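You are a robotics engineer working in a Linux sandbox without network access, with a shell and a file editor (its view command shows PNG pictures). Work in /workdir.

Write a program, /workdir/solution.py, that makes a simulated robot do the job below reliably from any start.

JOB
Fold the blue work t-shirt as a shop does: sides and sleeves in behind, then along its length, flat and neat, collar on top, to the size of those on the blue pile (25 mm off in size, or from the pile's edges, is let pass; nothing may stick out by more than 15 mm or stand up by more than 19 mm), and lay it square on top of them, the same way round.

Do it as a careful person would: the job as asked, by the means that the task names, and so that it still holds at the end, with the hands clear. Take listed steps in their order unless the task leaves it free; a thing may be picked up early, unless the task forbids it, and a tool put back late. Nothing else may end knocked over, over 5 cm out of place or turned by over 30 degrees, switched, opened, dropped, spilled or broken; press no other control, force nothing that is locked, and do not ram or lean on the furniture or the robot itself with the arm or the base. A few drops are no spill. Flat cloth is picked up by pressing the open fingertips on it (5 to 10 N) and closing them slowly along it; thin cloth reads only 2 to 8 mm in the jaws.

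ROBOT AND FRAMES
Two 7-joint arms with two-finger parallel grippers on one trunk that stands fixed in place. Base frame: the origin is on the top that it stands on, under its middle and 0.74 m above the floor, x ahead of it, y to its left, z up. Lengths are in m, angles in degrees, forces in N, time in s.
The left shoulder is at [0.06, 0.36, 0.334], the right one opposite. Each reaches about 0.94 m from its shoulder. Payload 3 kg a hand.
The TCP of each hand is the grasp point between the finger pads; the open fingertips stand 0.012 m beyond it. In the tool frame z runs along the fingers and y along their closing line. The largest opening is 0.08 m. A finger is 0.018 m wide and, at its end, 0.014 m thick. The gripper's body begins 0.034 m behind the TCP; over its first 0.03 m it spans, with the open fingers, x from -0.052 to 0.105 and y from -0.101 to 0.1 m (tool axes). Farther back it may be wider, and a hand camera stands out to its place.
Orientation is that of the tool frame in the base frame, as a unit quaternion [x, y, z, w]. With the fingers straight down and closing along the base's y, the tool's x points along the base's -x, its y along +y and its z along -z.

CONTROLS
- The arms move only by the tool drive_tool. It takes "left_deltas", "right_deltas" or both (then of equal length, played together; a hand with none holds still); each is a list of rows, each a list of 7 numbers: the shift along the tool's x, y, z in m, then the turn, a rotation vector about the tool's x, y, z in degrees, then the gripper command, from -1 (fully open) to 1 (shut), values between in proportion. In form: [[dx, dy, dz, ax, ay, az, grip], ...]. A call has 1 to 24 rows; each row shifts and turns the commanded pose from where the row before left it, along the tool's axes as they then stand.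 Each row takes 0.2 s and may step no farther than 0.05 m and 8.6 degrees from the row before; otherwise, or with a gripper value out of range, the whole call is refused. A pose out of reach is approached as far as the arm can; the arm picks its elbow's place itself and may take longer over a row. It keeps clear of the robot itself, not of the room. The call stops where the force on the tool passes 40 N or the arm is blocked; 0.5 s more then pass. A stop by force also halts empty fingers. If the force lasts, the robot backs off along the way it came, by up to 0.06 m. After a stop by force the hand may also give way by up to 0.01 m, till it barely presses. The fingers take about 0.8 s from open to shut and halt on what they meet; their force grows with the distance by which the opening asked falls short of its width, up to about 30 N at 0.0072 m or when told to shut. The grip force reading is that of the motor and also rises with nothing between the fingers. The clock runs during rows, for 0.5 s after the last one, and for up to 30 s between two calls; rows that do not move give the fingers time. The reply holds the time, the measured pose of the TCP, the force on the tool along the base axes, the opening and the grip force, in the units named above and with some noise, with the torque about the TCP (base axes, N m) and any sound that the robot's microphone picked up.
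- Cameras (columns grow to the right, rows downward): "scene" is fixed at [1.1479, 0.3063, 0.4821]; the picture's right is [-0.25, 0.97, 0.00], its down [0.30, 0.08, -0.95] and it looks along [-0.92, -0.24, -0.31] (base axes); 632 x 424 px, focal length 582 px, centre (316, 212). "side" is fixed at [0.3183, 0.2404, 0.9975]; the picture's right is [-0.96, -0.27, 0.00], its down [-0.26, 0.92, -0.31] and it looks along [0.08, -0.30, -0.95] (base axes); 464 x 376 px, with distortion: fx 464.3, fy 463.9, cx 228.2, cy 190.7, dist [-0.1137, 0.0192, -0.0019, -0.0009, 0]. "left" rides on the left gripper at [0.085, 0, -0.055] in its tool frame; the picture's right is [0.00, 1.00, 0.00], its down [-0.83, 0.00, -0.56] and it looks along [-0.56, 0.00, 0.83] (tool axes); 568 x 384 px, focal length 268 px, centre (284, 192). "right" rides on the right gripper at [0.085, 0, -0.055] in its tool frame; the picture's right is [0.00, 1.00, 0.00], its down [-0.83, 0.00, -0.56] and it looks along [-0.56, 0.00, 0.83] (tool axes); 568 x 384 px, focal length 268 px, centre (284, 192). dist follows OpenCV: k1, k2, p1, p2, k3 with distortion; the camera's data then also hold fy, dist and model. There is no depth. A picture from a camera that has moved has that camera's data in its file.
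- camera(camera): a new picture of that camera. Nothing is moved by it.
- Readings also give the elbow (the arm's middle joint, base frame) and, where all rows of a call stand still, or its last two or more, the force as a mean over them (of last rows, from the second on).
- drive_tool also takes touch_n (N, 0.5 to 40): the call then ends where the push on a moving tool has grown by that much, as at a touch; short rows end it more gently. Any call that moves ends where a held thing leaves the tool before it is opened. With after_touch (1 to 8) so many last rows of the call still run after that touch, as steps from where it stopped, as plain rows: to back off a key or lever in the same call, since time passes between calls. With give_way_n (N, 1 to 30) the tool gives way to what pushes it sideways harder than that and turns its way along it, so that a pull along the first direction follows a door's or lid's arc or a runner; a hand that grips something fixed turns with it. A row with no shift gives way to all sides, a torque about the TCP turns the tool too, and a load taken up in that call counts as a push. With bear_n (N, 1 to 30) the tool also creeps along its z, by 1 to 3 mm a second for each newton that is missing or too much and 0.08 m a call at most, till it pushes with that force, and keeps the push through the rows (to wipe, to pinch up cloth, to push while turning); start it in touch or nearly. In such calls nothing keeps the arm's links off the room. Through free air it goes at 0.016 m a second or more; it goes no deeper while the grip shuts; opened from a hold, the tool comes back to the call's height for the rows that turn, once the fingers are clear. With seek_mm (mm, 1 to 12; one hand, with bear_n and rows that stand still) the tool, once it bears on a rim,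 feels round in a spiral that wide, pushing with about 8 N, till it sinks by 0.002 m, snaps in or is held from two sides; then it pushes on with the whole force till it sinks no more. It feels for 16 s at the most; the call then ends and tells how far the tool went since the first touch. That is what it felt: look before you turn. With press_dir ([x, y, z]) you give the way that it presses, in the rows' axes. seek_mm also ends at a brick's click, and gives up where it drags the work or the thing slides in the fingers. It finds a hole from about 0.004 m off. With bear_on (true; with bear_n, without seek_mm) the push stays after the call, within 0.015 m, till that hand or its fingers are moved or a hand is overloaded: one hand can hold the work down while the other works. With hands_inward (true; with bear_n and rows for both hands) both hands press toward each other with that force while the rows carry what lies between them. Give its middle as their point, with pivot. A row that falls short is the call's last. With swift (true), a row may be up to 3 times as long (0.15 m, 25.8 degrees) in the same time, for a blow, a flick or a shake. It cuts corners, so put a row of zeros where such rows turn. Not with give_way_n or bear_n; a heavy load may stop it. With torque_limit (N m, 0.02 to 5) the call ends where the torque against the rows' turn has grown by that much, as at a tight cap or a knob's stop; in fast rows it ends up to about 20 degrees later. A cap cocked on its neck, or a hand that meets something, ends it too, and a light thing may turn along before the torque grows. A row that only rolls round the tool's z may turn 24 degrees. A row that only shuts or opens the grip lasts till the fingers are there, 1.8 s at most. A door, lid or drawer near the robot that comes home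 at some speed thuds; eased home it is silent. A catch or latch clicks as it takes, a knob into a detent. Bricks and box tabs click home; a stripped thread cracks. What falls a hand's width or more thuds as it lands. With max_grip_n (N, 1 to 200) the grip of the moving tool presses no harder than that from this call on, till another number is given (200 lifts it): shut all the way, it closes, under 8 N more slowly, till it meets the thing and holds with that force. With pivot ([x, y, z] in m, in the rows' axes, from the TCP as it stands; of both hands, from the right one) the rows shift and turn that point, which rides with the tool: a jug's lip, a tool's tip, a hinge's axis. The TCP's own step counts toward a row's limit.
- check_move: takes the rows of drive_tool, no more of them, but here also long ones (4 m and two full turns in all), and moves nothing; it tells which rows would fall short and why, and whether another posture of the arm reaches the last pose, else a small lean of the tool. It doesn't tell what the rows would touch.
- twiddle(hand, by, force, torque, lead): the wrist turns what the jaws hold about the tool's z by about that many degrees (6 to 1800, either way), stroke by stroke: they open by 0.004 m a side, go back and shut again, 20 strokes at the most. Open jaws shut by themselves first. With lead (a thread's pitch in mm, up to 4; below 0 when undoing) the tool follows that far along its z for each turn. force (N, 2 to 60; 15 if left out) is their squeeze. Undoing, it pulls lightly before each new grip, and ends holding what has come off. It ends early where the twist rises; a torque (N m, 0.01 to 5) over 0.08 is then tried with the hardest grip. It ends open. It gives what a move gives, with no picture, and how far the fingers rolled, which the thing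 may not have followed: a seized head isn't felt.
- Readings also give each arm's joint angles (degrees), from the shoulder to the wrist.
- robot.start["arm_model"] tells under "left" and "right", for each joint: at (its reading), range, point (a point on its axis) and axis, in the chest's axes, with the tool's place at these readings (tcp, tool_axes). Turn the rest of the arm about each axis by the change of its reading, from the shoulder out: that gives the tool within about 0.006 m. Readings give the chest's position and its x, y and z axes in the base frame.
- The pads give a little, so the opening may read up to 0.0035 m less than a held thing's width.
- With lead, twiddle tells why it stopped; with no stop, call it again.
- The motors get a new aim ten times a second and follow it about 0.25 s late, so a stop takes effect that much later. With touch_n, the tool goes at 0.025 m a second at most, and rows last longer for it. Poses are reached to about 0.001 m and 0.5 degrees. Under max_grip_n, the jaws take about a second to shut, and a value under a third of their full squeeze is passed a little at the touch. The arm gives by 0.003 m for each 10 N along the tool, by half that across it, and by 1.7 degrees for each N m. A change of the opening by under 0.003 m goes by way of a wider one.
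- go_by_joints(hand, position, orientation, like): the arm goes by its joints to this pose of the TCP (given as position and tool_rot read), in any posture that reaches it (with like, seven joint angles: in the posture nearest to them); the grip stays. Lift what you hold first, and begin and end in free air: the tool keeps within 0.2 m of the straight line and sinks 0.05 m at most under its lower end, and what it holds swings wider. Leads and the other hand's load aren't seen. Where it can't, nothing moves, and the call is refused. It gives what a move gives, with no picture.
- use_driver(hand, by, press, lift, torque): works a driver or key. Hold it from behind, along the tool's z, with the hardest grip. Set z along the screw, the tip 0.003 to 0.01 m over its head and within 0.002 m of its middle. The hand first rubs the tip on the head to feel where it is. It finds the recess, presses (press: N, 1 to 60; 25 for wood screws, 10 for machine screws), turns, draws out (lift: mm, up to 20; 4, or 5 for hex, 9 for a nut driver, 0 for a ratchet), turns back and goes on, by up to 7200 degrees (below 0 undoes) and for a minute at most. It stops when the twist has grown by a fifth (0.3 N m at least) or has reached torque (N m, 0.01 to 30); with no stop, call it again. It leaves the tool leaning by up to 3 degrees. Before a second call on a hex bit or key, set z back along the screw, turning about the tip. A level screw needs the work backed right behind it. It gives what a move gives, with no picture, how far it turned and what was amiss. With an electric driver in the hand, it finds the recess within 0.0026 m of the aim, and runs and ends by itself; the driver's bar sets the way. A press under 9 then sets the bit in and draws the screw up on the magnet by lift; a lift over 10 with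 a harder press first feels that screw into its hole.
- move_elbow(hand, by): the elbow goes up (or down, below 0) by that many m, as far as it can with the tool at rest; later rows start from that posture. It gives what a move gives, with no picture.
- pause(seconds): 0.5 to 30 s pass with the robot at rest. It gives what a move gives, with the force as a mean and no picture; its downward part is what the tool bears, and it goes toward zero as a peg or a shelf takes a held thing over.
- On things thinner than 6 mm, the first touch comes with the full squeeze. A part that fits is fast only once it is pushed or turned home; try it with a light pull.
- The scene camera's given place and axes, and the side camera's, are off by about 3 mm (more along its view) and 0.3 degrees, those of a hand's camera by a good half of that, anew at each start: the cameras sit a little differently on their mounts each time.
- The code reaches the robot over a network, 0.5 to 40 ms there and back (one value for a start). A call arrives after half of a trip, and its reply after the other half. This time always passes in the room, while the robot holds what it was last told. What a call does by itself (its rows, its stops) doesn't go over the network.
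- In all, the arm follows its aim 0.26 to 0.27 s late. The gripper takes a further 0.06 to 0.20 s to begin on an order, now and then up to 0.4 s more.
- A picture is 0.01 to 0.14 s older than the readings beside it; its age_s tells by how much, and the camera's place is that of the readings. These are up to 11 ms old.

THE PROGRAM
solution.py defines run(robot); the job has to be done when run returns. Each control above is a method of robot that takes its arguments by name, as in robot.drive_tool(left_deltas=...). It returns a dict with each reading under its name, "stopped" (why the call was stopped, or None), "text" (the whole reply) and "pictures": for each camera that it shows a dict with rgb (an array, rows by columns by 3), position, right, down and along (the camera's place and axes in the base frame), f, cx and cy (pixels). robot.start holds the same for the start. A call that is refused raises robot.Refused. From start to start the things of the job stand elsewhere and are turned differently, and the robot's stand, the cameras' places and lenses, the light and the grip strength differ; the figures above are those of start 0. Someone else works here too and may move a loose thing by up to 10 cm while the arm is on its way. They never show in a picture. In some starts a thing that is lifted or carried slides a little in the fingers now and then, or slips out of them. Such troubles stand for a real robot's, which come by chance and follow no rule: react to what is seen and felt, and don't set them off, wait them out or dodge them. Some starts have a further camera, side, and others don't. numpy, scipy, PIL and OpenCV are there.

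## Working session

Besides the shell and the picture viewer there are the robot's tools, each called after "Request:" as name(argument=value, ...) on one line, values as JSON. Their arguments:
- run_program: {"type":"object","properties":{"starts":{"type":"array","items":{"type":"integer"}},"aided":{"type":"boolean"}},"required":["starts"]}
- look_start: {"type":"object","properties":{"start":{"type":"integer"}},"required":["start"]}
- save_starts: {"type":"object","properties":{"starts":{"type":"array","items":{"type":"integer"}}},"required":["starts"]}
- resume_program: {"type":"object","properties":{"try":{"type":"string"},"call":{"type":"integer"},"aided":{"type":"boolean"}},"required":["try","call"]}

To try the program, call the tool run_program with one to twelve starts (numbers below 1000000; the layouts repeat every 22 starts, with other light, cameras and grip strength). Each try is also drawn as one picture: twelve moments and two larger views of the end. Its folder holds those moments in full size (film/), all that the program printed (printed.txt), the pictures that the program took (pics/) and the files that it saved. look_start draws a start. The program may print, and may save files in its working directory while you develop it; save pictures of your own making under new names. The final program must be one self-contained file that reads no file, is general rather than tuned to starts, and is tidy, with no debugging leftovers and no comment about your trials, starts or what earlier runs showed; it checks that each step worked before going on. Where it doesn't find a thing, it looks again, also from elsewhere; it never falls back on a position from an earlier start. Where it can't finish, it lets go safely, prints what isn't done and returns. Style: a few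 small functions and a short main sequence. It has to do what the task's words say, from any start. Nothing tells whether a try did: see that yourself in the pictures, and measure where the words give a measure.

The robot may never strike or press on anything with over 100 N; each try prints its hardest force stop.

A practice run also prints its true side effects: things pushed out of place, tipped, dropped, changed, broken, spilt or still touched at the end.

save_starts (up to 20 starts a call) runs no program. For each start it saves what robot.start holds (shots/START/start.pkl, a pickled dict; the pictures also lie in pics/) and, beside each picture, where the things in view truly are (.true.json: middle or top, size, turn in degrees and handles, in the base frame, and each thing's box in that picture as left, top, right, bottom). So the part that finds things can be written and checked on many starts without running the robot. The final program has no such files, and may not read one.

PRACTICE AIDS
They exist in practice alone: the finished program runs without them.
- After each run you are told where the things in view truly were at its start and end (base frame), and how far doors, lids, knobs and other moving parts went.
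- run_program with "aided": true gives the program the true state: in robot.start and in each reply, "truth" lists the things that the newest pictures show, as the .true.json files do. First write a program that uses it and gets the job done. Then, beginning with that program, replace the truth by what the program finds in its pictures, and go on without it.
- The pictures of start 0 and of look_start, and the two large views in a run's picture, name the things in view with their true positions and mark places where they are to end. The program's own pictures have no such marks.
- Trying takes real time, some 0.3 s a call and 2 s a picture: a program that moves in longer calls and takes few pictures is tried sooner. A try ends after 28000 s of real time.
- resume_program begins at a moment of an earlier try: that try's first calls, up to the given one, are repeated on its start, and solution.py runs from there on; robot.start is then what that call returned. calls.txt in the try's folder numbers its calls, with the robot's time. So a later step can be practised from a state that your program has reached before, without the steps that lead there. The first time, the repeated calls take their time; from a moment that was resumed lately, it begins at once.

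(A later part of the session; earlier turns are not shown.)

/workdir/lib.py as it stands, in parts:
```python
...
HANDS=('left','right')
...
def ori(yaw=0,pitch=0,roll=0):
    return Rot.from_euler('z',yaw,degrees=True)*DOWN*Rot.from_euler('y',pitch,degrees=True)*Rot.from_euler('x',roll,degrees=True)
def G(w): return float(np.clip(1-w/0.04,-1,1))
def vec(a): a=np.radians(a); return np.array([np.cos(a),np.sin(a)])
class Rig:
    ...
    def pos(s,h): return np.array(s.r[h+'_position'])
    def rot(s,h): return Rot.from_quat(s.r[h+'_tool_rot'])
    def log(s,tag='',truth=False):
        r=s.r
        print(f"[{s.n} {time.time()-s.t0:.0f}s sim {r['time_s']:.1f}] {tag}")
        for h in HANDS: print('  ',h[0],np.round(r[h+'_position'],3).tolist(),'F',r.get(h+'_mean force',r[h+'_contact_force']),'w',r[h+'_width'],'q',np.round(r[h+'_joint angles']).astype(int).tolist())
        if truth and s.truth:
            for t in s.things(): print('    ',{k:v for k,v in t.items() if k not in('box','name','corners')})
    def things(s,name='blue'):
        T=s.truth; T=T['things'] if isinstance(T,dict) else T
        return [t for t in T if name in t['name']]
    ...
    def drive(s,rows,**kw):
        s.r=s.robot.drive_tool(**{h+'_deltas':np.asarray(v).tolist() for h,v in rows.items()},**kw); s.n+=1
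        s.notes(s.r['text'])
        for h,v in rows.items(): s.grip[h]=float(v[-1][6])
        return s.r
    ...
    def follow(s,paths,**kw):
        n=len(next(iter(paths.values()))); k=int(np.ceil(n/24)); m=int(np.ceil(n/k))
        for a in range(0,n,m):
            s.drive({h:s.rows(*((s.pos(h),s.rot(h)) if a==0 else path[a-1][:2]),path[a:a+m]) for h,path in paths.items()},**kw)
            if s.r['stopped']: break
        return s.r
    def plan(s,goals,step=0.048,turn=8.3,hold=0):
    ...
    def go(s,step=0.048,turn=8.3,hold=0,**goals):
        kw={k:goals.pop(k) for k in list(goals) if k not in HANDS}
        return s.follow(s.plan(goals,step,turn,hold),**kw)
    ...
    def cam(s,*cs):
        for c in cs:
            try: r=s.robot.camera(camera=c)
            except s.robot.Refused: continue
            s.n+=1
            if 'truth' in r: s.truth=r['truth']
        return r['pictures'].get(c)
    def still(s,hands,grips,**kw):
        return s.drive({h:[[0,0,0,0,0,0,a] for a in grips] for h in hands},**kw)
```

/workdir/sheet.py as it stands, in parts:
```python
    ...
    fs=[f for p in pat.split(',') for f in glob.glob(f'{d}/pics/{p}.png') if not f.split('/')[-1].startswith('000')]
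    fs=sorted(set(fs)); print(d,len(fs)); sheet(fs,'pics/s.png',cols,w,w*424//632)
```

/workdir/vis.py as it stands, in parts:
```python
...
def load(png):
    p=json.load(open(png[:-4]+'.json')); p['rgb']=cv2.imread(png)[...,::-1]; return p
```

View /workdir/pics/t.png

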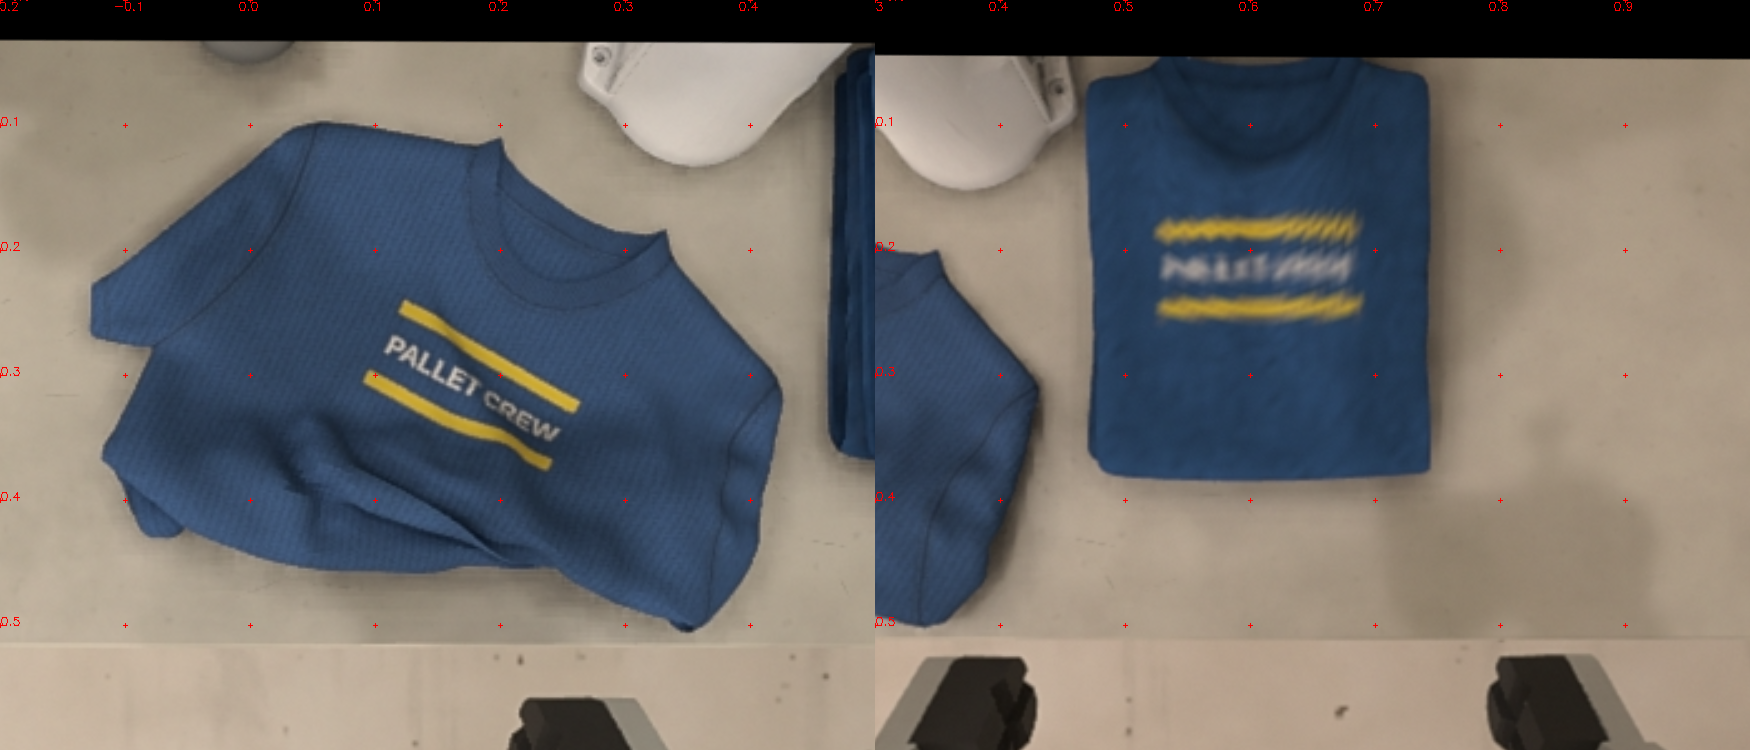

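```bash
cd /workdir; cat > see.py <<'E'
import numpy as np, cv2
from scipy import ndimage as ndi
RES=0.002; X0,Y0=-0.1,-0.7; SHAPE=(430,900)
def topview(p,z):
    X,Y=np.meshgrid(X0+RES*np.arange(SHAPE[0]),Y0+RES*np.arange(SHAPE[1]),indexing='ij')
    d=np.stack([X,Y,np.full_like(X,z)],-1)-p['position']; w=np.maximum(d@np.array(p['along']),1e-3)
    u=p['cx']-.5+p['f']*(d@np.array(p['right']))/w; v=p['cy']-.5+p['f']*(d@np.array(p['down']))/w
    return cv2.remap(np.ascontiguousarray(p['rgb']),u.astype('f4'),v.astype('f4'),cv2.INTER_LINEAR)
def xy(rc): return np.asarray(rc)*RES+[X0,Y0]
def rc(p): return (np.asarray(p)-[X0,Y0])/RES
def blueness(im):
    f=cv2.GaussianBlur(im.astype('f4'),(0,0),0.7); return (f[...,2]-f[...,0])/(f[...,2]+f[...,0]+12)
def blobs(im):
    b=blueness(im); m=ndi.binary_opening(ndi.binary_fill_holes(ndi.binary_closing(b>0.13,iterations=1)),iterations=1)
    lab,n=ndi.label(m); out=[]
    for i in range(1,n+1):
        k=lab==i
        if k.sum()*RES**2>0.02: out.append((k,k&(b<-0.25)))
    return out
def outline(mask):
    c=max(cv2.findContours(mask.astype('u1'),cv2.RETR_EXTERNAL,cv2.CHAIN_APPROX_NONE)[0],key=len)[:,0,::-1]
    return xy(ndi.gaussian_filter1d(c.astype(float),1,axis=0,mode='wrap'))
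def axes(a):
    a=np.radians(a); return np.array([[np.cos(a),np.sin(a)],[-np.sin(a),np.cos(a)]])
TOPS=np.array([0,.03,.055,.076,.092,.2125]); TOPT=np.array([.022,.02,.013,0,.013,.063])
def find_collar(mask,yellow,half=0.19):
    """origin between the collar tips, heading of collar->hem, misfit"""
    Y=xy(np.argwhere(yellow)); c=Y.mean(0); e=np.linalg.eigh(np.cov(Y.T))[1][:,0]
    a0=np.degrees(np.arctan2(e[1],e[0]))
    D=np.abs(ndi.distance_transform_edt(mask)-ndi.distance_transform_edt(~mask))*RES
    s=np.linspace(-half,half,61); T=np.stack([np.interp(abs(s),TOPS,TOPT),s],1)
    best=(9,)
    off=np.stack(np.meshgrid(np.arange(-.04,.041,.002),np.arange(-.03,.031,.002)),-1).reshape(-1,2)
    for a in np.r_[a0+np.arange(-16,17,1),a0+180+np.arange(-16,17,1)]:
        A=axes(a); O=c+(off-[0.184,0])@A; P=rc(O[:,None]+T@A)
        cost=np.minimum(ndi.map_coordinates(D,[P[...,0],P[...,1]],order=1,cval=1),0.015).mean(1); i=cost.argmin()
        if cost[i]<best[0]: best=(cost[i],O[i],(a+180)%360-180)
    return best[1],best[2],best[0]
def edge_along(mask,p,d,reach=0.06):
    """first cloth point coming from outside along direction d through p"""
    k=np.arange(-reach,reach,0.0005); P=rc(p+k[:,None]*d); v=ndi.map_coordinates(mask.astype('f4'),P.T,order=1)>0.5
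    return p+k[v.argmax()]*d if v.any() else None
E
python3 -c "
from see import *; import vis,time
t=time.time()
im=topview(vis.load('runs/007_start2/pics/003_right.png'),0.004)
for m,y in blobs(im):
    print(m.sum()*RES**2,y.sum())
    if y.sum()>200: print(find_collar(m,y))
print(time.time()-t)
"
python3 - <<'E'
import pickle,json
print({i:pickle.load(open(f'/workdir/shots/{i}/start.pkl','rb'))['left_position'][:2] for i in range(22)}, file=open('/workdir/ids.txt','w'))
E
cat >> lib.py <<'E'
def startid(robot):
    ids=eval(open('/workdir/ids.txt').read()); p=robot.start['left_position'][:2]
    i=min(ids,key=lambda k:np.hypot(ids[k][0]-p[0],ids[k][1]-p[1])); return i
BASE={'left':np.array([0.06,0.36]),'right':np.array([0.06,-0.36])}
def lean(h,p,yaw,tilt):
    r=np.array(p[:2])-BASE[h]; r/=np.linalg.norm(r)
    return Rot.from_rotvec(np.radians(tilt)*np.array([-r[1],r[0],0]))*ori(yaw)
E
cat > stages.py <<'E'
from lib import *
from see import *
def P3(p,z): return [p[0],p[1],z]
def shirt(g,h,z=0.004,near=(0.35,0.05)):
    im=topview(g.cam(h),z); B=[b for b in blobs(im)]
    return min(B,key=lambda b:np.linalg.norm(xy(np.argwhere(b[0]).mean(0))-near))
def pinch(g,hands,force=6,z=0.0165,n=3,wait=3):
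    g.go(step=0.015,**{h:(P3(g.pos(h),z),) for h in hands})
    g0=g.grip[hands[0]]
    g.still(hands,[g0]*wait+list(np.linspace(g0,1,n+1)[1:]),bear_n=force); g.log('pinch')
def stage_slide(g,V):
    g.go(left=([0.38,0.6,0.42],ori(0,34),1),right=([0.42,0.05,0.45],ori(0,34),-1)); g.cam('left')
    o,a,e=find_collar(*shirt(g,'right')); print('collar',o,a,e)
    loc={'left':np.array([0.17,0.12]),'right':np.array([V.get('tr',0.13),-0.13])}
    def at(h,o,a,z):
        p=o+loc[h]@axes(a); return (P3(p,z),lean(h,p,a+90,12 if h=='left' else 0),1)
    g.go(**{h:[(np.array(at(h,o,a,0.14)[0])+[0.05,0,0],)+at(h,o,a,0)[1:],at(h,o,a,0.035)] for h in HANDS}); g.log('over')
    for h in HANDS: g.drive({h:[[0,0,0.005,0,0,0,1]]*5},touch_n=2)
    g.log('touch')
    o2,a2=np.array([0.235,0.07]),-25
    paths=g.plan({h:at(h,o2,a2,g.pos(h)[2]) for h in HANDS},step=0.025)
    paths={h:[(g.pos(h),g.rot(h),1)]*2+p for h,p in paths.items()}
    g.follow(paths,bear_n=V.get('fs',4)); g.log('slid')
    g.go(left=[(g.pos('left')+[0.02,0,0.08],),([0.45,0.3,0.25],ori(65),G(V['w']))],right=[(g.pos('right')+[0,0,0.08],),([0.36,-0.08,0.33],ori(30,30),G(V['w']))])
def stage_shoulders(g,V):
    m,y=shirt(g,'right'); o,a,e=find_collar(m,y); print('collar',o,a,e); g.log('',True); A=axes(a)
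    P={h:edge_along(m,o+np.array([0.033,s])@A,A[0])+V['inset']*A[0] for h,s in (('left',0.138),('right',-0.138))}; print(P)
    g.go(**{h:[(P3(P[h]+[0.02,0],0.1),ori(a+90)),(P3(P[h],0.035),)] for h in HANDS})
    pinch(g,HANDS,n=V.get('n',3)); g.cam('left','right')
    span=np.linalg.norm(P['left']-P['right']); c=(P['left']+P['right'])/2
    def both(c,z,a,roll=0,pitch=0): 
        u=vec(a+90); return {h:(P3(c+k*span/2*u,z),ori(a+90,pitch,roll)) for h,k in (('left',1),('right',-1))}
    def seq(*W): return {h:[w[h] for w in W] for h in HANDS}
    y0=V.get('y0',-0.2)
    g.go(**seq(both(c+[0.05,-0.02],0.1,a),both(np.array([0.4,-0.08]),0.42,-45,15),both(np.array([0.335,y0]),0.70,-90,45)),hold=2); g.log('hang'); g.cam('scene'); g.log('',True)
    g.go(**seq(both(np.array([0.335,y0+0.06]),0.6,-90,40),both(np.array([0.335,0.17]),V.get('zb',0.28),-90,20,10))); g.log('laid'); g.cam('scene')
    g.still(['right'],[G(0.05)])
    g.go(left=([0.473,0.36,V.get('zl',0.13)],ori(0,10,20)),right=[(g.pos('right')+[0.02,0,0.1],),([0.45,-0.2,0.36],ori(0,30),G(V['w']))]); g.log('let go B')
def stage_hem(g,V):
    m,y=shirt(g,'right'); g.cam('scene'); g.log('',True)
    C=np.array(g.things()[0]['own_corners']); u=C[1,:2]-C[0,:2]; print('hem',np.linalg.norm(u)); u/=np.linalg.norm(u); d=np.array([u[1],-u[0]])
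    p=C[1,:2]-0.107*u; q=edge_along(m,p,-d); print(p,q); p=p if q is None else q
    p=p-V.get('hinset',V['inset'])*d; yaw=np.degrees(np.arctan2(u[1],u[0]))
    g.go(right=[(P3(p,0.1),ori(yaw)),(P3(p,0.035),)]); pinch(g,['right'],n=V.get('n',3)); g.cam('right')
def line(x,z,half,pitch=0,y=0): return {'left':([x,y+half,z],ori(0,pitch)),'right':([x,y-half,z],ori(0,pitch))}
def seq(*W): return {h:[w[h] for w in W] for h in HANDS}
def stage_sides(g,V):
    half=min(0.28,np.linalg.norm(g.pos('left')-g.pos('right'))/2); ym=(g.pos('left')[1]+g.pos('right')[1])/2
    g.go(**seq(line(0.48,0.2,half,0,ym),line(0.5,0.54,half,10))); g.log('line up')
    g.drive({'left':[[0,0.004,0,0,0,0,1]]*16,'right':[[0,-0.004,0,0,0,0,1]]*16},touch_n=V.get('T',3)); g.log('taut')
    half=(g.pos('left')[1]-g.pos('right')[1])/2; print('half',half); g.cam('scene','left')
    h=V.get('h',0.29); xb=V.get('xb',0.21)
    g.go(**seq(line(0.42,0.45,half,25),line(xb,h,half,42)),step=0.04); g.log('near'); g.cam('scene','right')
    g.go(**seq(line(xb+0.05,h-0.03,half,38),line(0.44,0.09,half,10),line(0.49,0.025,half,0)),step=0.035); g.log('down'); g.cam('scene')
    g.still(HANDS,[G(0.035)])
    g.go(left=[(g.pos('left')+[0,0.015,0.05],),([0.42,0.22,0.42],ori(0,34),-1)],right=[(g.pos('right')+[0,-0.015,0.05],),([0.42,-0.22,0.42],ori(0,34),-1)])
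    g.cam('left','right','scene'); g.log('strip',True)
E
cat > solution.py <<'E'
import sys; sys.path.insert(0,'/workdir')
from stages import *
VAR={0:dict(w=0.04,inset=0.008),1:dict(w=0.04,inset=0.025,fs=7),2:dict(w=0.06,inset=0.008,y0=-0.15,zb=0.33,zl=0.17),3:dict(w=0.05,inset=0.015,n=1,fs=3,tr=0.1),
     4:dict(w=0.03,inset=0.008,fs=6,h=0.26),6:dict(w=0.05,inset=0.0,n=5,zb=0.2,h=0.26),7:dict(w=0.03,inset=0.02,T=5),16:dict(w=0.05,inset=0.01,T=2,fs=5)}
def run(robot):
    g=Rig(robot); V=VAR[startid(robot)]; print(V)
    stage_slide(g,V); stage_shoulders(g,V); stage_hem(g,V); stage_sides(g,V)
E
cat > mock.py <<'E'
"""kinematics-free stand-in for the robot: catches Python errors and bad rows before an expensive try"""
import sys,pickle,json,numpy as np,importlib,vis
from scipy.spatial.transform import Rotation as Rot
class Mock:
    class Refused(Exception): pass
    def __init__(s,i,pics):
        s.start=pickle.load(open(f'shots/{i}/start.pkl','rb')); s.start['truth']=json.load(open(f'shots/{i}/pics/000_scene.true.json'))['things']; s.r=dict(s.start); s.pics=pics; s.k=0
    def drive_tool(s,left_deltas=None,right_deltas=None,**kw):
        r=dict(s.r); r['text']=''; r['stopped']=None
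        assert not(left_deltas and right_deltas) or len(left_deltas)==len(right_deltas)
        for h,rows in (('left',left_deltas),('right',right_deltas)):
            if not rows: continue
            assert 1<=len(rows)<=24
            p,R=np.array(r[h+'_position']),Rot.from_quat(r[h+'_tool_rot']); k=3 if kw.get('swift') else 1
            for a in rows:
                assert np.linalg.norm(a[:3])<=0.05*k and np.linalg.norm(a[3:6])<=8.6*k and abs(a[6])<=1,a
                p=p+R.apply(a[:3]); R=R*Rot.from_rotvec(a[3:6],degrees=True)
            r[h+'_position']=p.tolist(); r[h+'_tool_rot']=R.as_quat().tolist(); r[h+'_width']=max(0.003,0.04*(1-rows[-1][6]))
        r['time_s']+=0.2*len(left_deltas or right_deltas)+0.5; s.r=r; return r
    def check_move(s,**k): return {'text':'every row is in reach'}
    def pause(s,seconds): return s.r
    def camera(s,camera):
        f=s.pics[min(s.k,len(s.pics)-1)] if isinstance(s.pics,list) else s.pics; s.k+=1
        p=vis.load(f); p={k:(np.array(v) if isinstance(v,list) else v) for k,v in p.items()}
        return {'pictures':{camera:p},'text':'','truth':s.start['truth']}
if __name__=='__main__':
    import solution
    solution.run(Mock(int(sys.argv[1]),sys.argv[2]))
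E
python3 mock.py 2 runs/007_start2/pics/003_right.png | grep -v '^   '
```

```text
0.0348 0
0.153924 855
(array([0.1497102 , 0.26295713]), np.float64(-29.215791232178617), np.float64(0.0026086500242359883))
0.32910943031311035
{'w': 0.06, 'inset': 0.008, 'y0': -0.15, 'zb': 0.33, 'zl': 0.17}
collar [0.1497102  0.26295713] -29.215791232178617 0.0026086500242359883
[4 0s sim 4.8] over
[6 0s sim 7.8] touch
[7 0s sim 10.9] slid
collar [0.1497102  0.26295713] -29.215791232178617 0.0026086500242359883
[9 1s sim 13.2] 
{'left': array([0.25197953, 0.3638778 ]), 'right': array([0.11639108, 0.12347653])}
[12 1s sim 18.7] pinch
[15 1s sim 23.8] hang
[16 1s sim 23.8] 
[17 1s sim 26.7] laid
[20 1s sim 31.1] let go B
[22 1s sim 31.1] 
hem 0.45300993366591863
[0.36629141 0.23200235] [0.42629009 0.231605  ]
[25 1s sim 37.4] pinch
[27 1s sim 42.3] line up
[28 1s sim 46.0] taut
half 0.16771484744380594
[31 1s sim 48.9] near
[34 1s sim 52.0] down
[40 1s sim 55.4] strip
```

Request:
run_program(starts=[0,1,2,3,4,6,7,16], aided=true)

```text
start 0: the program crashed; ended at 14 s after 9 calls; force stops 0; side effects: none; picture: runs/008_start0/film.png
truly, at the start (base frame, m): blue work t-shirt middle [0.313, 0.057, 0.016], its own corners (two of the hem, then the upper outer ends) [[0.307, -0.207, 0.002], [0.347, 0.244, 0.002], [0.387, 0.236, 0.029], [0.187, -0.102, 0.001]], the middle of its top edge [0.14, 0.18, 0.002], 45% lying open; folded work t-shirt middle [0.305, 0.6, 0.029], turned 96.0 degrees; folded work t-shirt middle [0.291, 0.588, 0.009], turned 94.0 degrees
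truly, at the end (base frame, m): blue work t-shirt middle [0.399, -0.02, 0.017], its own corners (two of the hem, then the upper outer ends) [[0.323, -0.252, 0.002], [0.441, 0.15, 0.001], [0.482, 0.157, 0.029], [0.294, -0.177, 0.001]], the middle of its top edge [0.238, 0.07, 0.002], 38% lying open; folded work t-shirt middle [0.305, 0.6, 0.029], turned 96.0 degrees; folded work t-shirt middle [0.291, 0.588, 0.009], turned 94.0 degrees
 5, 44]
[7 228s sim 11.8] slid
   l [0.439, 0.107, 0.02] F [-1.9, 1.5, 10.5] w 0.0 q [15, 28, 16, 135, -16, 31, 110]
   r [0.297, -0.102, 0.015] F [-0.1, 1.6, 4.3] w 0.0 q [32, 20, 5, 158, -43, 2, 15]
/workdir/see.py:28: RuntimeWarning: Mean of empty slice.
  Y=xy(np.argwhere(yellow)); c=Y.mean(0); e=np.linalg.eigh(np.cov(Y.T))[1][:,0]
  ret = um.true_divide(
  avg = a.mean(axis, **keepdims_kw)
/workdir/see.py:28: RuntimeWarning: Degrees of freedom <= 0 for slice
  Y=xy(np.argwhere(yellow)); c=Y.mean(0); e=np.linalg.eigh(np.cov(Y.T))[1][:,0]
  c *= np.true_divide(1, fact)
  c *= np.true_divide(1, fact)
collar [nan nan] nan 0.015000000000000001
[9 301s sim 14.3] 
   l [0.451, 0.3, 0.245] F [-0.8, 0.2, 0.5] w 0.0399 q [0, -19, 9, 153, 4, 47, 70]
   r [0.36, -0.082, 0.328] F [-0.3, 0.4, 0.1] w 0.0402 q [0, -6, 39, 122, 8, 92, 6]
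     {'centre': [0.399, -0.02, 0.017], 'top_z': 0.056, 'own_corners': [[0.323, -0.252, 0.002], [0.441, 0.15, 0.001], [0.482, 0.157, 0.029], [0.294, -0.177, 0.001]], 'lies_open': 0.38, 'neck': [0.238, 0.07, 0.002]}
Traceback (most recent call last):
  File "solution.py", line 7, in run
    stage_slide(g,V); stage_shoulders(g,V); stage_hem(g,V); stage_sides(g,V)
                      ~~~~~~~~~~~~~~~^^^^^
  File "/workdir/stages.py", line 27, in stage_shoulders
    P={h:edge_along(m,o+np.array([0.033,s])@A,A[0])+V['inset']*A[0] for h,s in (('left',0.138),('right',-0.138))}; print(P)
         ~~~~~~~~~~~~~~~~~~~~~~~~~~~~~~~~~~~~~~~~~~^~~~~~~~~~~~~~~~
TypeError: unsupported operand type(s) for +: 'NoneType' and 'float'

start 1: the program crashed; ended at 15 s after 9 calls; force stops 0; side effects: none; picture: runs/008_start1/film.png
truly, at the start (base frame, m): blue work t-shirt middle [0.343, 0.13, 0.016], its own corners (two of the hem, then the upper outer ends) [[0.287, -0.128, 0.002], [0.412, 0.307, 0.002], [0.45, 0.292, 0.029], [0.19, -0.001, 0.001]], the middle of its top edge [0.197, 0.284, 0.002], 45% lying open; folded work t-shirt middle [0.267, 0.69, 0.029], turned 104.0 degrees; folded work t-shirt middle [0.255, 0.679, 0.009], turned 101.0 degrees
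truly, at the end (base frame, m): blue work t-shirt middle [0.399, -0.012, 0.018], its own corners (two of the hem, then the upper outer ends) [[0.31, -0.236, 0.002], [0.444, 0.154, 0.001], [0.487, 0.159, 0.028], [0.288, -0.158, 0.001]], the middle of its top edge [0.245, 0.069, 0.002], 35% lying open
7]
[7 273s sim 12.1] slid
   l [0.439, 0.107, 0.018] F [-1.3, 2.8, 10.6] w 0.0 q [10, 29, 21, 135, -22, 32, 114]
   r [0.297, -0.102, 0.015] F [-0.5, 0.5, 6.6] w 0.0 q [35, 20, 3, 159, -41, 1, 13]
/workdir/see.py:28: RuntimeWarning: Mean of empty slice.
  Y=xy(np.argwhere(yellow)); c=Y.mean(0); e=np.linalg.eigh(np.cov(Y.T))[1][:,0]
  ret = um.true_divide(
  avg = a.mean(axis, **keepdims_kw)
/workdir/see.py:28: RuntimeWarning: Degrees of freedom <= 0 for slice
  Y=xy(np.argwhere(yellow)); c=Y.mean(0); e=np.linalg.eigh(np.cov(Y.T))[1][:,0]
  c *= np.true_divide(1, fact)
  c *= np.true_divide(1, fact)
collar [nan nan] nan 0.015000000000000001
[9 366s sim 14.5] 
   l [0.451, 0.301, 0.247] F [-0.2, -0.1, 0.0] w 0.04 q [-4, -20, 13, 153, 6, 47, 69]
   r [0.36, -0.08, 0.328] F [0.0, 1.0, -0.7] w 0.0401 q [7, -5, 33, 122, 7, 93, 7]
     {'centre': [0.399, -0.012, 0.018], 'top_z': 0.055, 'own_corners': [[0.31, -0.236, 0.002], [0.444, 0.154, 0.001], [0.487, 0.159, 0.028], [0.288, -0.158, 0.001]], 'lies_open': 0.35, 'neck': [0.245, 0.069, 0.002]}
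Traceback (most recent call last):
  File "solution.py", line 7, in run
    stage_slide(g,V); stage_shoulders(g,V); stage_hem(g,V); stage_sides(g,V)
                      ~~~~~~~~~~~~~~~^^^^^
  File "/workdir/stages.py", line 27, in stage_shoulders
    P={h:edge_along(m,o+np.array([0.033,s])@A,A[0])+V['inset']*A[0] for h,s in (('left',0.138),('right',-0.138))}; print(P)
         ~~~~~~~~~~~~~~~~~~~~~~~~~~~~~~~~~~~~~~~~~~^~~~~~~~~~~~~~~~
TypeError: unsupported operand type(s) for +: 'NoneType' and 'float'

start 2: the program crashed; ended at 13 s after 9 calls; force stops 1, the hardest at 40 N; side effects: none; picture: runs/008_start2/film.png
truly, at the start (base frame, m): blue work t-shirt middle [0.349, 0.15, 0.016], its own corners (two of the hem, then the upper outer ends) [[0.364, -0.114, 0.002], [0.367, 0.339, 0.002], [0.408, 0.335, 0.029], [0.237, -0.018, 0.001]], the middle of its top edge [0.166, 0.258, 0.002], 45% lying open; folded work t-shirt middle [0.201, 0.612, 0.029], turned 91.0 degrees; folded work t-shirt middle [0.184, 0.607, 0.009], turned 88.0 degrees
truly, at the end (base frame, m): blue work t-shirt middle [0.376, 0.093, 0.016], its own corners (two of the hem, then the upper outer ends) [[0.372, -0.155, 0.002], [0.389, 0.269, 0.002], [0.433, 0.276, 0.028], [0.28, -0.078, 0.001]], the middle of its top edge [0.204, 0.183, 0.002], 41% lying open
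 one
[7 204s sim 10.5] slid
   l [0.385, 0.215, 0.017] F [0.3, -0.1, 3.2] w 0.0001 q [2, 20, 18, 153, -20, 20, 101]
   r [0.236, 0.01, 0.015] F [-0.9, 0.2, 1.3] w 0.0 q [51, 23, 8, 150, -24, 8, 20]
/workdir/see.py:28: RuntimeWarning: Mean of empty slice.
  Y=xy(np.argwhere(yellow)); c=Y.mean(0); e=np.linalg.eigh(np.cov(Y.T))[1][:,0]
  ret = um.true_divide(
  avg = a.mean(axis, **keepdims_kw)
/workdir/see.py:28: RuntimeWarning: Degrees of freedom <= 0 for slice
  Y=xy(np.argwhere(yellow)); c=Y.mean(0); e=np.linalg.eigh(np.cov(Y.T))[1][:,0]
  c *= np.true_divide(1, fact)
  c *= np.true_divide(1, fact)
collar [nan nan] nan 0.015000000000000001
[9 243s sim 13.0] 
   l [0.45, 0.301, 0.25] F [-0.1, 0.4, 0.2] w 0.0603 q [-8, -21, 17, 153, 8, 48, 68]
   r [0.36, -0.079, 0.331] F [1.0, 0.5, 0.9] w 0.0599 q [24, -5, 16, 122, 6, 92, 8]
     {'centre': [0.376, 0.093, 0.016], 'top_z': 0.055, 'own_corners': [[0.372, -0.155, 0.002], [0.389, 0.269, 0.002], [0.433, 0.276, 0.028], [0.28, -0.078, 0.001]], 'lies_open': 0.41, 'neck': [0.204, 0.183, 0.002]}
Traceback (most recent call last):
  File "solution.py", line 7, in run
    stage_slide(g,V); stage_shoulders(g,V); stage_hem(g,V); stage_sides(g,V)
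                      ~~~~~~~~~~~~~~~^^^^^
  File "/workdir/stages.py", line 27, in stage_shoulders
    P={h:edge_along(m,o+np.array([0.033,s])@A,A[0])+V['inset']*A[0] for h,s in (('left',0.138),('right',-0.138))}; print(P)
         ~~~~~~~~~~~~~~~~~~~~~~~~~~~~~~~~~~~~~~~~~~^~~~~~~~~~~~~~~~
TypeError: unsupported operand type(s) for +: 'NoneType' and 'float'

start 3: the program crashed; ended at 15 s after 9 calls; force stops 0; side effects: none; picture: runs/008_start3/film.png
truly, at the start (base frame, m): blue work t-shirt middle [0.351, 0.114, 0.016], its own corners (two of the hem, then the upper outer ends) [[0.356, -0.15, 0.002], [0.377, 0.302, 0.002], [0.417, 0.297, 0.029], [0.232, -0.05, 0.001]], the middle of its top edge [0.173, 0.229, 0.002], 45% lying open; folded work t-shirt middle [0.234, 0.637, 0.029], turned 100.0 degrees; folded work t-shirt middle [0.22, 0.622, 0.009], turned 98.0 degrees
truly, at the end (base frame, m): blue work t-shirt middle [0.404, -0.008, 0.016], its own corners (two of the hem, then the upper outer ends) [[0.35, -0.241, 0.002], [0.443, 0.15, 0.001], [0.486, 0.164, 0.026], [0.289, -0.144, 0.001]], the middle of its top edge [0.245, 0.064, 0.002], 37% lying open
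[7 276s sim 11.9] slid
   l [0.439, 0.107, 0.019] F [-2.1, 1.8, 9.4] w 0.0003 q [41, 27, -6, 136, 6, 30, 95]
   r [0.27, -0.091, 0.015] F [-0.3, 0.1, 3.5] w 0.0002 q [41, 19, 2, 160, -37, 0, 14]
/workdir/see.py:28: RuntimeWarning: Mean of empty slice.
  Y=xy(np.argwhere(yellow)); c=Y.mean(0); e=np.linalg.eigh(np.cov(Y.T))[1][:,0]
  ret = um.true_divide(
  avg = a.mean(axis, **keepdims_kw)
/workdir/see.py:28: RuntimeWarning: Degrees of freedom <= 0 for slice
  Y=xy(np.argwhere(yellow)); c=Y.mean(0); e=np.linalg.eigh(np.cov(Y.T))[1][:,0]
  c *= np.true_divide(1, fact)
  c *= np.true_divide(1, fact)
collar [nan nan] nan 0.015000000000000001
[9 383s sim 14.5] 
   l [0.45, 0.303, 0.246] F [0.3, -0.6, 0.5] w 0.0498 q [27, -20, -19, 153, -8, 47, 80]
   r [0.358, -0.081, 0.329] F [0.4, -0.2, 0.2] w 0.05 q [13, -6, 27, 123, 7, 92, 8]
     {'centre': [0.404, -0.008, 0.016], 'top_z': 0.056, 'own_corners': [[0.35, -0.241, 0.002], [0.443, 0.15, 0.001], [0.486, 0.164, 0.026], [0.289, -0.144, 0.001]], 'lies_open': 0.37, 'neck': [0.245, 0.064, 0.002]}
Traceback (most recent call last):
  File "solution.py", line 7, in run
    stage_slide(g,V); stage_shoulders(g,V); stage_hem(g,V); stage_sides(g,V)
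                      ~~~~~~~~~~~~~~~^^^^^
  File "/workdir/stages.py", line 27, in stage_shoulders
    P={h:edge_along(m,o+np.array([0.033,s])@A,A[0])+V['inset']*A[0] for h,s in (('left',0.138),('right',-0.138))}; print(P)
         ~~~~~~~~~~~~~~~~~~~~~~~~~~~~~~~~~~~~~~~~~~^~~~~~~~~~~~~~~~
TypeError: unsupported operand type(s) for +: 'NoneType' and 'float'

start 4: the program crashed; ended at 14 s after 9 calls; force stops 0; side effects: none; picture: runs/008_start4/film.png
truly, at the start (base frame, m): blue work t-shirt middle [0.348, 0.133, 0.016], its own corners (two of the hem, then the upper outer ends) [[0.319, -0.129, 0.002], [0.399, 0.317, 0.002], [0.438, 0.306, 0.029], [0.209, -0.014, 0.001]], the middle of its top edge [0.187, 0.271, 0.002], 45% lying open; folded work t-shirt middle [0.314, 0.7, 0.029], turned 82.0 degrees; folded work t-shirt middle [0.298, 0.701, 0.009], turned 79.0 degrees
truly, at the end (base frame, m): blue work t-shirt middle [0.407, -0.012, 0.017], its own corners (two of the hem, then the upper outer ends) [[0.337, -0.242, 0.002], [0.445, 0.157, 0.001], [0.487, 0.163, 0.029], [0.306, -0.159, 0.001]], the middle of its top edge [0.247, 0.068, 0.002], 37% lying open
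]
[7 270s sim 11.9] slid
   l [0.439, 0.107, 0.018] F [-0.2, 2.0, 10.6] w 0.0 q [23, 27, 9, 135, -10, 30, 106]
   r [0.298, -0.102, 0.015] F [-1.4, 1.9, 8.0] w 0.0001 q [36, 20, 2, 159, -38, 1, 11]
/workdir/see.py:28: RuntimeWarning: Mean of empty slice.
  Y=xy(np.argwhere(yellow)); c=Y.mean(0); e=np.linalg.eigh(np.cov(Y.T))[1][:,0]
  ret = um.true_divide(
  avg = a.mean(axis, **keepdims_kw)
/workdir/see.py:28: RuntimeWarning: Degrees of freedom <= 0 for slice
  Y=xy(np.argwhere(yellow)); c=Y.mean(0); e=np.linalg.eigh(np.cov(Y.T))[1][:,0]
  c *= np.true_divide(1, fact)
  c *= np.true_divide(1, fact)
collar [nan nan] nan 0.015000000000000001
[9 331s sim 14.3] 
   l [0.451, 0.301, 0.246] F [1.5, 0.6, -1.1] w 0.03 q [8, -19, 1, 153, 1, 47, 73]
   r [0.36, -0.079, 0.327] F [0.1, 0.2, -0.5] w 0.0298 q [9, -5, 31, 122, 7, 93, 8]
     {'centre': [0.407, -0.012, 0.017], 'top_z': 0.055, 'own_corners': [[0.337, -0.242, 0.002], [0.445, 0.157, 0.001], [0.487, 0.163, 0.029], [0.306, -0.159, 0.001]], 'lies_open': 0.37, 'neck': [0.247, 0.068, 0.002]}
Traceback (most recent call last):
  File "solution.py", line 7, in run
    stage_slide(g,V); stage_shoulders(g,V); stage_hem(g,V); stage_sides(g,V)
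                      ~~~~~~~~~~~~~~~^^^^^
  File "/workdir/stages.py", line 27, in stage_shoulders
    P={h:edge_along(m,o+np.array([0.033,s])@A,A[0])+V['inset']*A[0] for h,s in (('left',0.138),('right',-0.138))}; print(P)
         ~~~~~~~~~~~~~~~~~~~~~~~~~~~~~~~~~~~~~~~~~~^~~~~~~~~~~~~~~~
TypeError: unsupported operand type(s) for +: 'NoneType' and 'float'

start 6: the program crashed; ended at 14 s after 9 calls; force stops 0; side effects: none; picture: runs/008_start6/film.png
truly, at the start (base frame, m): blue work t-shirt middle [0.4, 0.058, 0.016], its own corners (two of the hem, then the upper outer ends) [[0.431, -0.204, 0.002], [0.407, 0.248, 0.002], [0.447, 0.246, 0.029], [0.298, -0.117, 0.001]], the middle of its top edge [0.211, 0.155, 0.002], 45% lying open; folded work t-shirt middle [0.306, 0.607, 0.029], turned 96.0 degrees; folded work t-shirt middle [0.292, 0.595, 0.009], turned 93.0 degrees
truly, at the end (base frame, m): blue work t-shirt middle [0.434, -0.016, 0.016], its own corners (two of the hem, then the upper outer ends) [[0.444, -0.263, 0.002], [0.445, 0.161, 0.001], [0.486, 0.171, 0.029], [0.344, -0.183, 0.001]], the middle of its top edge [0.255, 0.064, 0.002], 41% lying open; folded work t-shirt middle [0.306, 0.607, 0.029], turned 96.0 degrees; folded work t-shirt middle [0.292, 0.595, 0.009], turned 93.0 degrees
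33s sim 11.7] slid
   l [0.44, 0.107, 0.017] F [-0.7, 2.4, 10.7] w 0.0001 q [17, 28, 15, 135, -15, 30, 109]
   r [0.297, -0.102, 0.015] F [-0.6, 0.8, 6.3] w 0.0001 q [39, 19, 2, 160, -26, 1, 1]
/workdir/see.py:28: RuntimeWarning: Mean of empty slice.
  Y=xy(np.argwhere(yellow)); c=Y.mean(0); e=np.linalg.eigh(np.cov(Y.T))[1][:,0]
  ret = um.true_divide(
  avg = a.mean(axis, **keepdims_kw)
/workdir/see.py:28: RuntimeWarning: Degrees of freedom <= 0 for slice
  Y=xy(np.argwhere(yellow)); c=Y.mean(0); e=np.linalg.eigh(np.cov(Y.T))[1][:,0]
  c *= np.true_divide(1, fact)
  c *= np.true_divide(1, fact)
collar [nan nan] nan 0.015000000000000001
[9 282s sim 14.0] 
   l [0.449, 0.3, 0.248] F [0.4, -0.2, 0.3] w 0.0503 q [2, -20, 7, 153, 3, 47, 72]
   r [0.359, -0.081, 0.329] F [-0.7, -0.9, -0.3] w 0.0502 q [14, -6, 26, 123, 7, 92, 8]
     {'centre': [0.434, -0.016, 0.016], 'top_z': 0.055, 'own_corners': [[0.444, -0.263, 0.002], [0.445, 0.161, 0.001], [0.486, 0.171, 0.029], [0.344, -0.183, 0.001]], 'lies_open': 0.41, 'neck': [0.255, 0.064, 0.002]}
Traceback (most recent call last):
  File "solution.py", line 7, in run
    stage_slide(g,V); stage_shoulders(g,V); stage_hem(g,V); stage_sides(g,V)
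                      ~~~~~~~~~~~~~~~^^^^^
  File "/workdir/stages.py", line 27, in stage_shoulders
    P={h:edge_along(m,o+np.array([0.033,s])@A,A[0])+V['inset']*A[0] for h,s in (('left',0.138),('right',-0.138))}; print(P)
         ~~~~~~~~~~~~~~~~~~~~~~~~~~~~~~~~~~~~~~~~~~^~~~~~~~~~~~~~~~
TypeError: unsupported operand type(s) for +: 'NoneType' and 'float'

start 7: the program crashed; ended at 14 s after 9 calls; force stops 0; side effects: none; picture: runs/008_start7/film.png
truly, at the start (base frame, m): blue work t-shirt middle [0.356, 0.062, 0.016], its own corners (two of the hem, then the upper outer ends) [[0.352, -0.202, 0.002], [0.388, 0.249, 0.002], [0.428, 0.242, 0.029], [0.231, -0.097, 0.001]], the middle of its top edge [0.182, 0.184, 0.002], 45% lying open; folded work t-shirt middle [0.258, 0.623, 0.029], turned 105.0 degrees; folded work t-shirt middle [0.246, 0.613, 0.009], turned 102.0 degrees
truly, at the end (base frame, m): blue work t-shirt middle [0.408, -0.021, 0.017], its own corners (two of the hem, then the upper outer ends) [[0.36, -0.259, 0.002], [0.441, 0.143, 0.002], [0.48, 0.158, 0.029], [0.313, -0.182, 0.001]], the middle of its top edge [0.24, 0.066, 0.002], 39% lying open; folded work t-shirt middle [0.258, 0.623, 0.029], turned 105.0 degrees; folded work t-shirt middle [0.246, 0.613, 0.009], turned 102.0 degrees
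8, 36]
[7 232s sim 11.6] slid
   l [0.44, 0.108, 0.02] F [-1.4, 2.4, 9.2] w 0.0 q [17, 27, 14, 135, -14, 31, 109]
   r [0.298, -0.102, 0.015] F [-0.6, 1.3, 4.0] w 0.0 q [33, 20, 5, 158, -40, 2, 13]
/workdir/see.py:28: RuntimeWarning: Mean of empty slice.
  Y=xy(np.argwhere(yellow)); c=Y.mean(0); e=np.linalg.eigh(np.cov(Y.T))[1][:,0]
  ret = um.true_divide(
  avg = a.mean(axis, **keepdims_kw)
/workdir/see.py:28: RuntimeWarning: Degrees of freedom <= 0 for slice
  Y=xy(np.argwhere(yellow)); c=Y.mean(0); e=np.linalg.eigh(np.cov(Y.T))[1][:,0]
  c *= np.true_divide(1, fact)
  c *= np.true_divide(1, fact)
collar [nan nan] nan 0.015000000000000001
[9 282s sim 14.0] 
   l [0.448, 0.299, 0.245] F [0.0, -0.4, -1.3] w 0.0298 q [2, -20, 7, 153, 3, 46, 71]
   r [0.359, -0.08, 0.329] F [-1.0, -0.5, -0.6] w 0.03 q [7, -6, 32, 122, 7, 92, 7]
     {'centre': [0.408, -0.021, 0.017], 'top_z': 0.055, 'own_corners': [[0.36, -0.259, 0.002], [0.441, 0.143, 0.002], [0.48, 0.158, 0.029], [0.313, -0.182, 0.001]], 'lies_open': 0.39, 'neck': [0.24, 0.066, 0.002]}
Traceback (most recent call last):
  File "solution.py", line 7, in run
    stage_slide(g,V); stage_shoulders(g,V); stage_hem(g,V); stage_sides(g,V)
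                      ~~~~~~~~~~~~~~~^^^^^
  File "/workdir/stages.py", line 27, in stage_shoulders
    P={h:edge_along(m,o+np.array([0.033,s])@A,A[0])+V['inset']*A[0] for h,s in (('left',0.138),('right',-0.138))}; print(P)
         ~~~~~~~~~~~~~~~~~~~~~~~~~~~~~~~~~~~~~~~~~~^~~~~~~~~~~~~~~~
TypeError: unsupported operand type(s) for +: 'NoneType' and 'float'

start 16: the program crashed; ended at 14 s after 9 calls; force stops 0; side effects: none; picture: runs/008_start16/film.png
truly, at the start (base frame, m): blue work t-shirt middle [0.346, 0.065, 0.016], its own corners (two of the hem, then the upper outer ends) [[0.407, -0.192, 0.002], [0.331, 0.254, 0.002], [0.372, 0.257, 0.029], [0.265, -0.12, 0.001]], the middle of its top edge [0.147, 0.14, 0.002], 45% lying open; folded work t-shirt middle [0.317, 0.622, 0.029], turned 81.0 degrees; folded work t-shirt middle [0.301, 0.622, 0.009], turned 78.0 degrees
truly, at the end (base frame, m): blue work t-shirt middle [0.42, -0.02, 0.016], its own corners (two of the hem, then the upper outer ends) [[0.418, -0.268, 0.002], [0.437, 0.148, 0.001], [0.477, 0.164, 0.028], [0.325, -0.185, 0.001]], the middle of its top edge [0.239, 0.067, 0.002], 42% lying open; folded work t-shirt middle [0.317, 0.622, 0.029], turned 81.0 degrees; folded work t-shirt middle [0.301, 0.622, 0.009], turned 78.0 degrees
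7 245s sim 11.9] slid
   l [0.439, 0.107, 0.02] F [-2.3, 1.2, 12.9] w 0.0001 q [16, 28, 16, 135, -16, 31, 110]
   r [0.297, -0.104, 0.015] F [-0.4, 1.3, 4.6] w 0.0002 q [38, 20, 2, 160, -31, 1, 5]
/workdir/see.py:28: RuntimeWarning: Mean of empty slice.
  Y=xy(np.argwhere(yellow)); c=Y.mean(0); e=np.linalg.eigh(np.cov(Y.T))[1][:,0]
  ret = um.true_divide(
  avg = a.mean(axis, **keepdims_kw)
/workdir/see.py:28: RuntimeWarning: Degrees of freedom <= 0 for slice
  Y=xy(np.argwhere(yellow)); c=Y.mean(0); e=np.linalg.eigh(np.cov(Y.T))[1][:,0]
  c *= np.true_divide(1, fact)
  c *= np.true_divide(1, fact)
collar [nan nan] nan 0.015000000000000001
[9 288s sim 14.3] 
   l [0.449, 0.301, 0.245] F [0.9, 0.0, -1.5] w 0.0495 q [1, -20, 8, 153, 4, 46, 71]
   r [0.361, -0.079, 0.328] F [0.4, 0.1, 0.2] w 0.0495 q [10, -5, 30, 122, 7, 92, 8]
     {'centre': [0.42, -0.02, 0.016], 'top_z': 0.056, 'own_corners': [[0.418, -0.268, 0.002], [0.437, 0.148, 0.001], [0.477, 0.164, 0.028], [0.325, -0.185, 0.001]], 'lies_open': 0.42, 'neck': [0.239, 0.067, 0.002]}
Traceback (most recent call last):
  File "solution.py", line 7, in run
    stage_slide(g,V); stage_shoulders(g,V); stage_hem(g,V); stage_sides(g,V)
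                      ~~~~~~~~~~~~~~~^^^^^
  File "/workdir/stages.py", line 27, in stage_shoulders
    P={h:edge_along(m,o+np.array([0.033,s])@A,A[0])+V['inset']*A[0] for h,s in (('left',0.138),('right',-0.138))}; print(P)
         ~~~~~~~~~~~~~~~~~~~~~~~~~~~~~~~~~~~~~~~~~~^~~~~~~~~~~~~~~~
TypeError: unsupported operand type(s) for +: 'NoneType' and 'float'
```

```bash
ls /workdir/runs
```

```text
002_start1
004_start0
005_start0
006_start0
006_start17
006_start6
007_start2
008_start0
008_start1
008_start16
008_start2
008_start3
008_start4
008_start6
008_start7
```

```bash
cd /workdir; cat > ms.py <<'E'
"""ms.py RUN spec [cols] [w]: spec = comma list of indices into each try's pictures (start pictures left out); rows = tries"""
import sys,glob,re,cv2,numpy as np
def tries(run,only=None):
    ds=sorted(glob.glob(f'runs/{int(run):03d}_*'),key=lambda d:int(re.findall(r'\d+',d)[1]))
    return [d for d in ds if only is None or int(re.findall(r'\d+',d)[1]) in only]
def pics(d): return [f for f in sorted(glob.glob(d+'/pics/*.png')) if not f.split('/')[-1].startswith('000')]
def tile(items,cols,w,out='pics/s.png',h=None):
    h=h or int(w*0.675); ims=[]
    for name,im in items:
        c=np.zeros((h,w,3),np.uint8)
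        if im is not None:
            k=min(w/im.shape[1],h/im.shape[0]); im=cv2.resize(im,None,fx=k,fy=k,interpolation=cv2.INTER_AREA if k<1 else cv2.INTER_LINEAR)[:h,:w]
            im=(255*(im/255.)**0.75).astype('u1'); c[:im.shape[0],:im.shape[1]]=im
        cv2.putText(c,name,(3,14),0,.5,(0,0,255),1); ims.append(c)
    while len(ims)%cols: ims.append(np.zeros((h,w,3),np.uint8))
    cv2.imwrite(out,np.vstack([np.hstack(ims[i:i+cols]) for i in range(0,len(ims),cols)]))
if __name__=='__main__':
    run,_,only=sys.argv[1].partition(':'); only=[int(x) for x in only.split(',')] if only else None
    items=[]
    for d in tries(run,only):
        P=pics(d); n=d.split('start')[-1]
        if sys.argv[2]=='all': items+=[(f'{n} #{i} '+f.split('/')[-1][4:-4],cv2.imread(f)) for i,f in enumerate(P)]; continue
        for i in sys.argv[2].split(','):
            if re.fullmatch(r'-?\d+',i): i=int(i); f=P[i] if -len(P)<=i<len(P) else None
            else: f=(glob.glob(f'{d}/{i}.png')+glob.glob(f'{d}/*/{i}.png')+[None])[0]
            items.append((f'{n} #{i}',cv2.imread(f) if f else None))
    tile(items,int(sys.argv[3]) if len(sys.argv)>3 else 4,int(sys.argv[4]) if len(sys.argv)>4 else 400)
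E
python3 ms.py 8 2 4 420; grep -h '!' runs/008*/printed.txt; head -12 runs/008_start2/printed.txt; python3 -c "
from see import *; import vis,ms
im=topview(vis.load(ms.pics('runs/008_start0')[2]),0.004)
for m,y in blobs(im): print(m.sum()*RES**2,y.sum(),xy(np.argwhere(m).mean(0)))
"
```

```text
    ! 7 stopped in row 8 (left hand): the force on the tool passed its limit at 40 N (the readings are from after the stop); the commanded pose is now the measured one
{'w': 0.06, 'inset': 0.008, 'y0': -0.15, 'zb': 0.33, 'zl': 0.17}
collar [0.14842048 0.26382347] -29.182185243374363 0.0026108860535926704
[4 30s sim 5.2] over
   l [0.352, 0.285, 0.036] F [0.8, -0.5, -0.2] w 0.0002 q [-12, 11, 21, 163, -16, 19, 86]
   r [0.195, 0.085, 0.034] F [0.2, 0.3, -0.3] w 0.0 q [57, 24, 13, 142, -19, 16, 26]
[6 134s sim 8.4] touch
   l [0.35, 0.286, 0.018] F [0.8, -0.8, 1.8] w 0.0002 q [-8, 16, 16, 162, -22, 16, 90]
   r [0.195, 0.085, 0.015] F [-0.2, 0.6, 1.5] w 0.0 q [58, 27, 11, 140, -21, 14, 27]
    ! 7 stopped in row 8 (left hand): the force on the tool passed its limit at 40 N (the readings are from after the stop); the commanded pose is now the measured one
[7 204s sim 10.5] slid
   l [0.385, 0.215, 0.017] F [0.3, -0.1, 3.2] w 0.0001 q [2, 20, 18, 153, -20, 20, 101]
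   r [0.236, 0.01, 0.015] F [-0.9, 0.2, 1.3] w 0.0 q [51, 23, 8, 150, -24, 8, 20]
0.10940799999999999 0 [ 0.36021307 -0.02368244]
```

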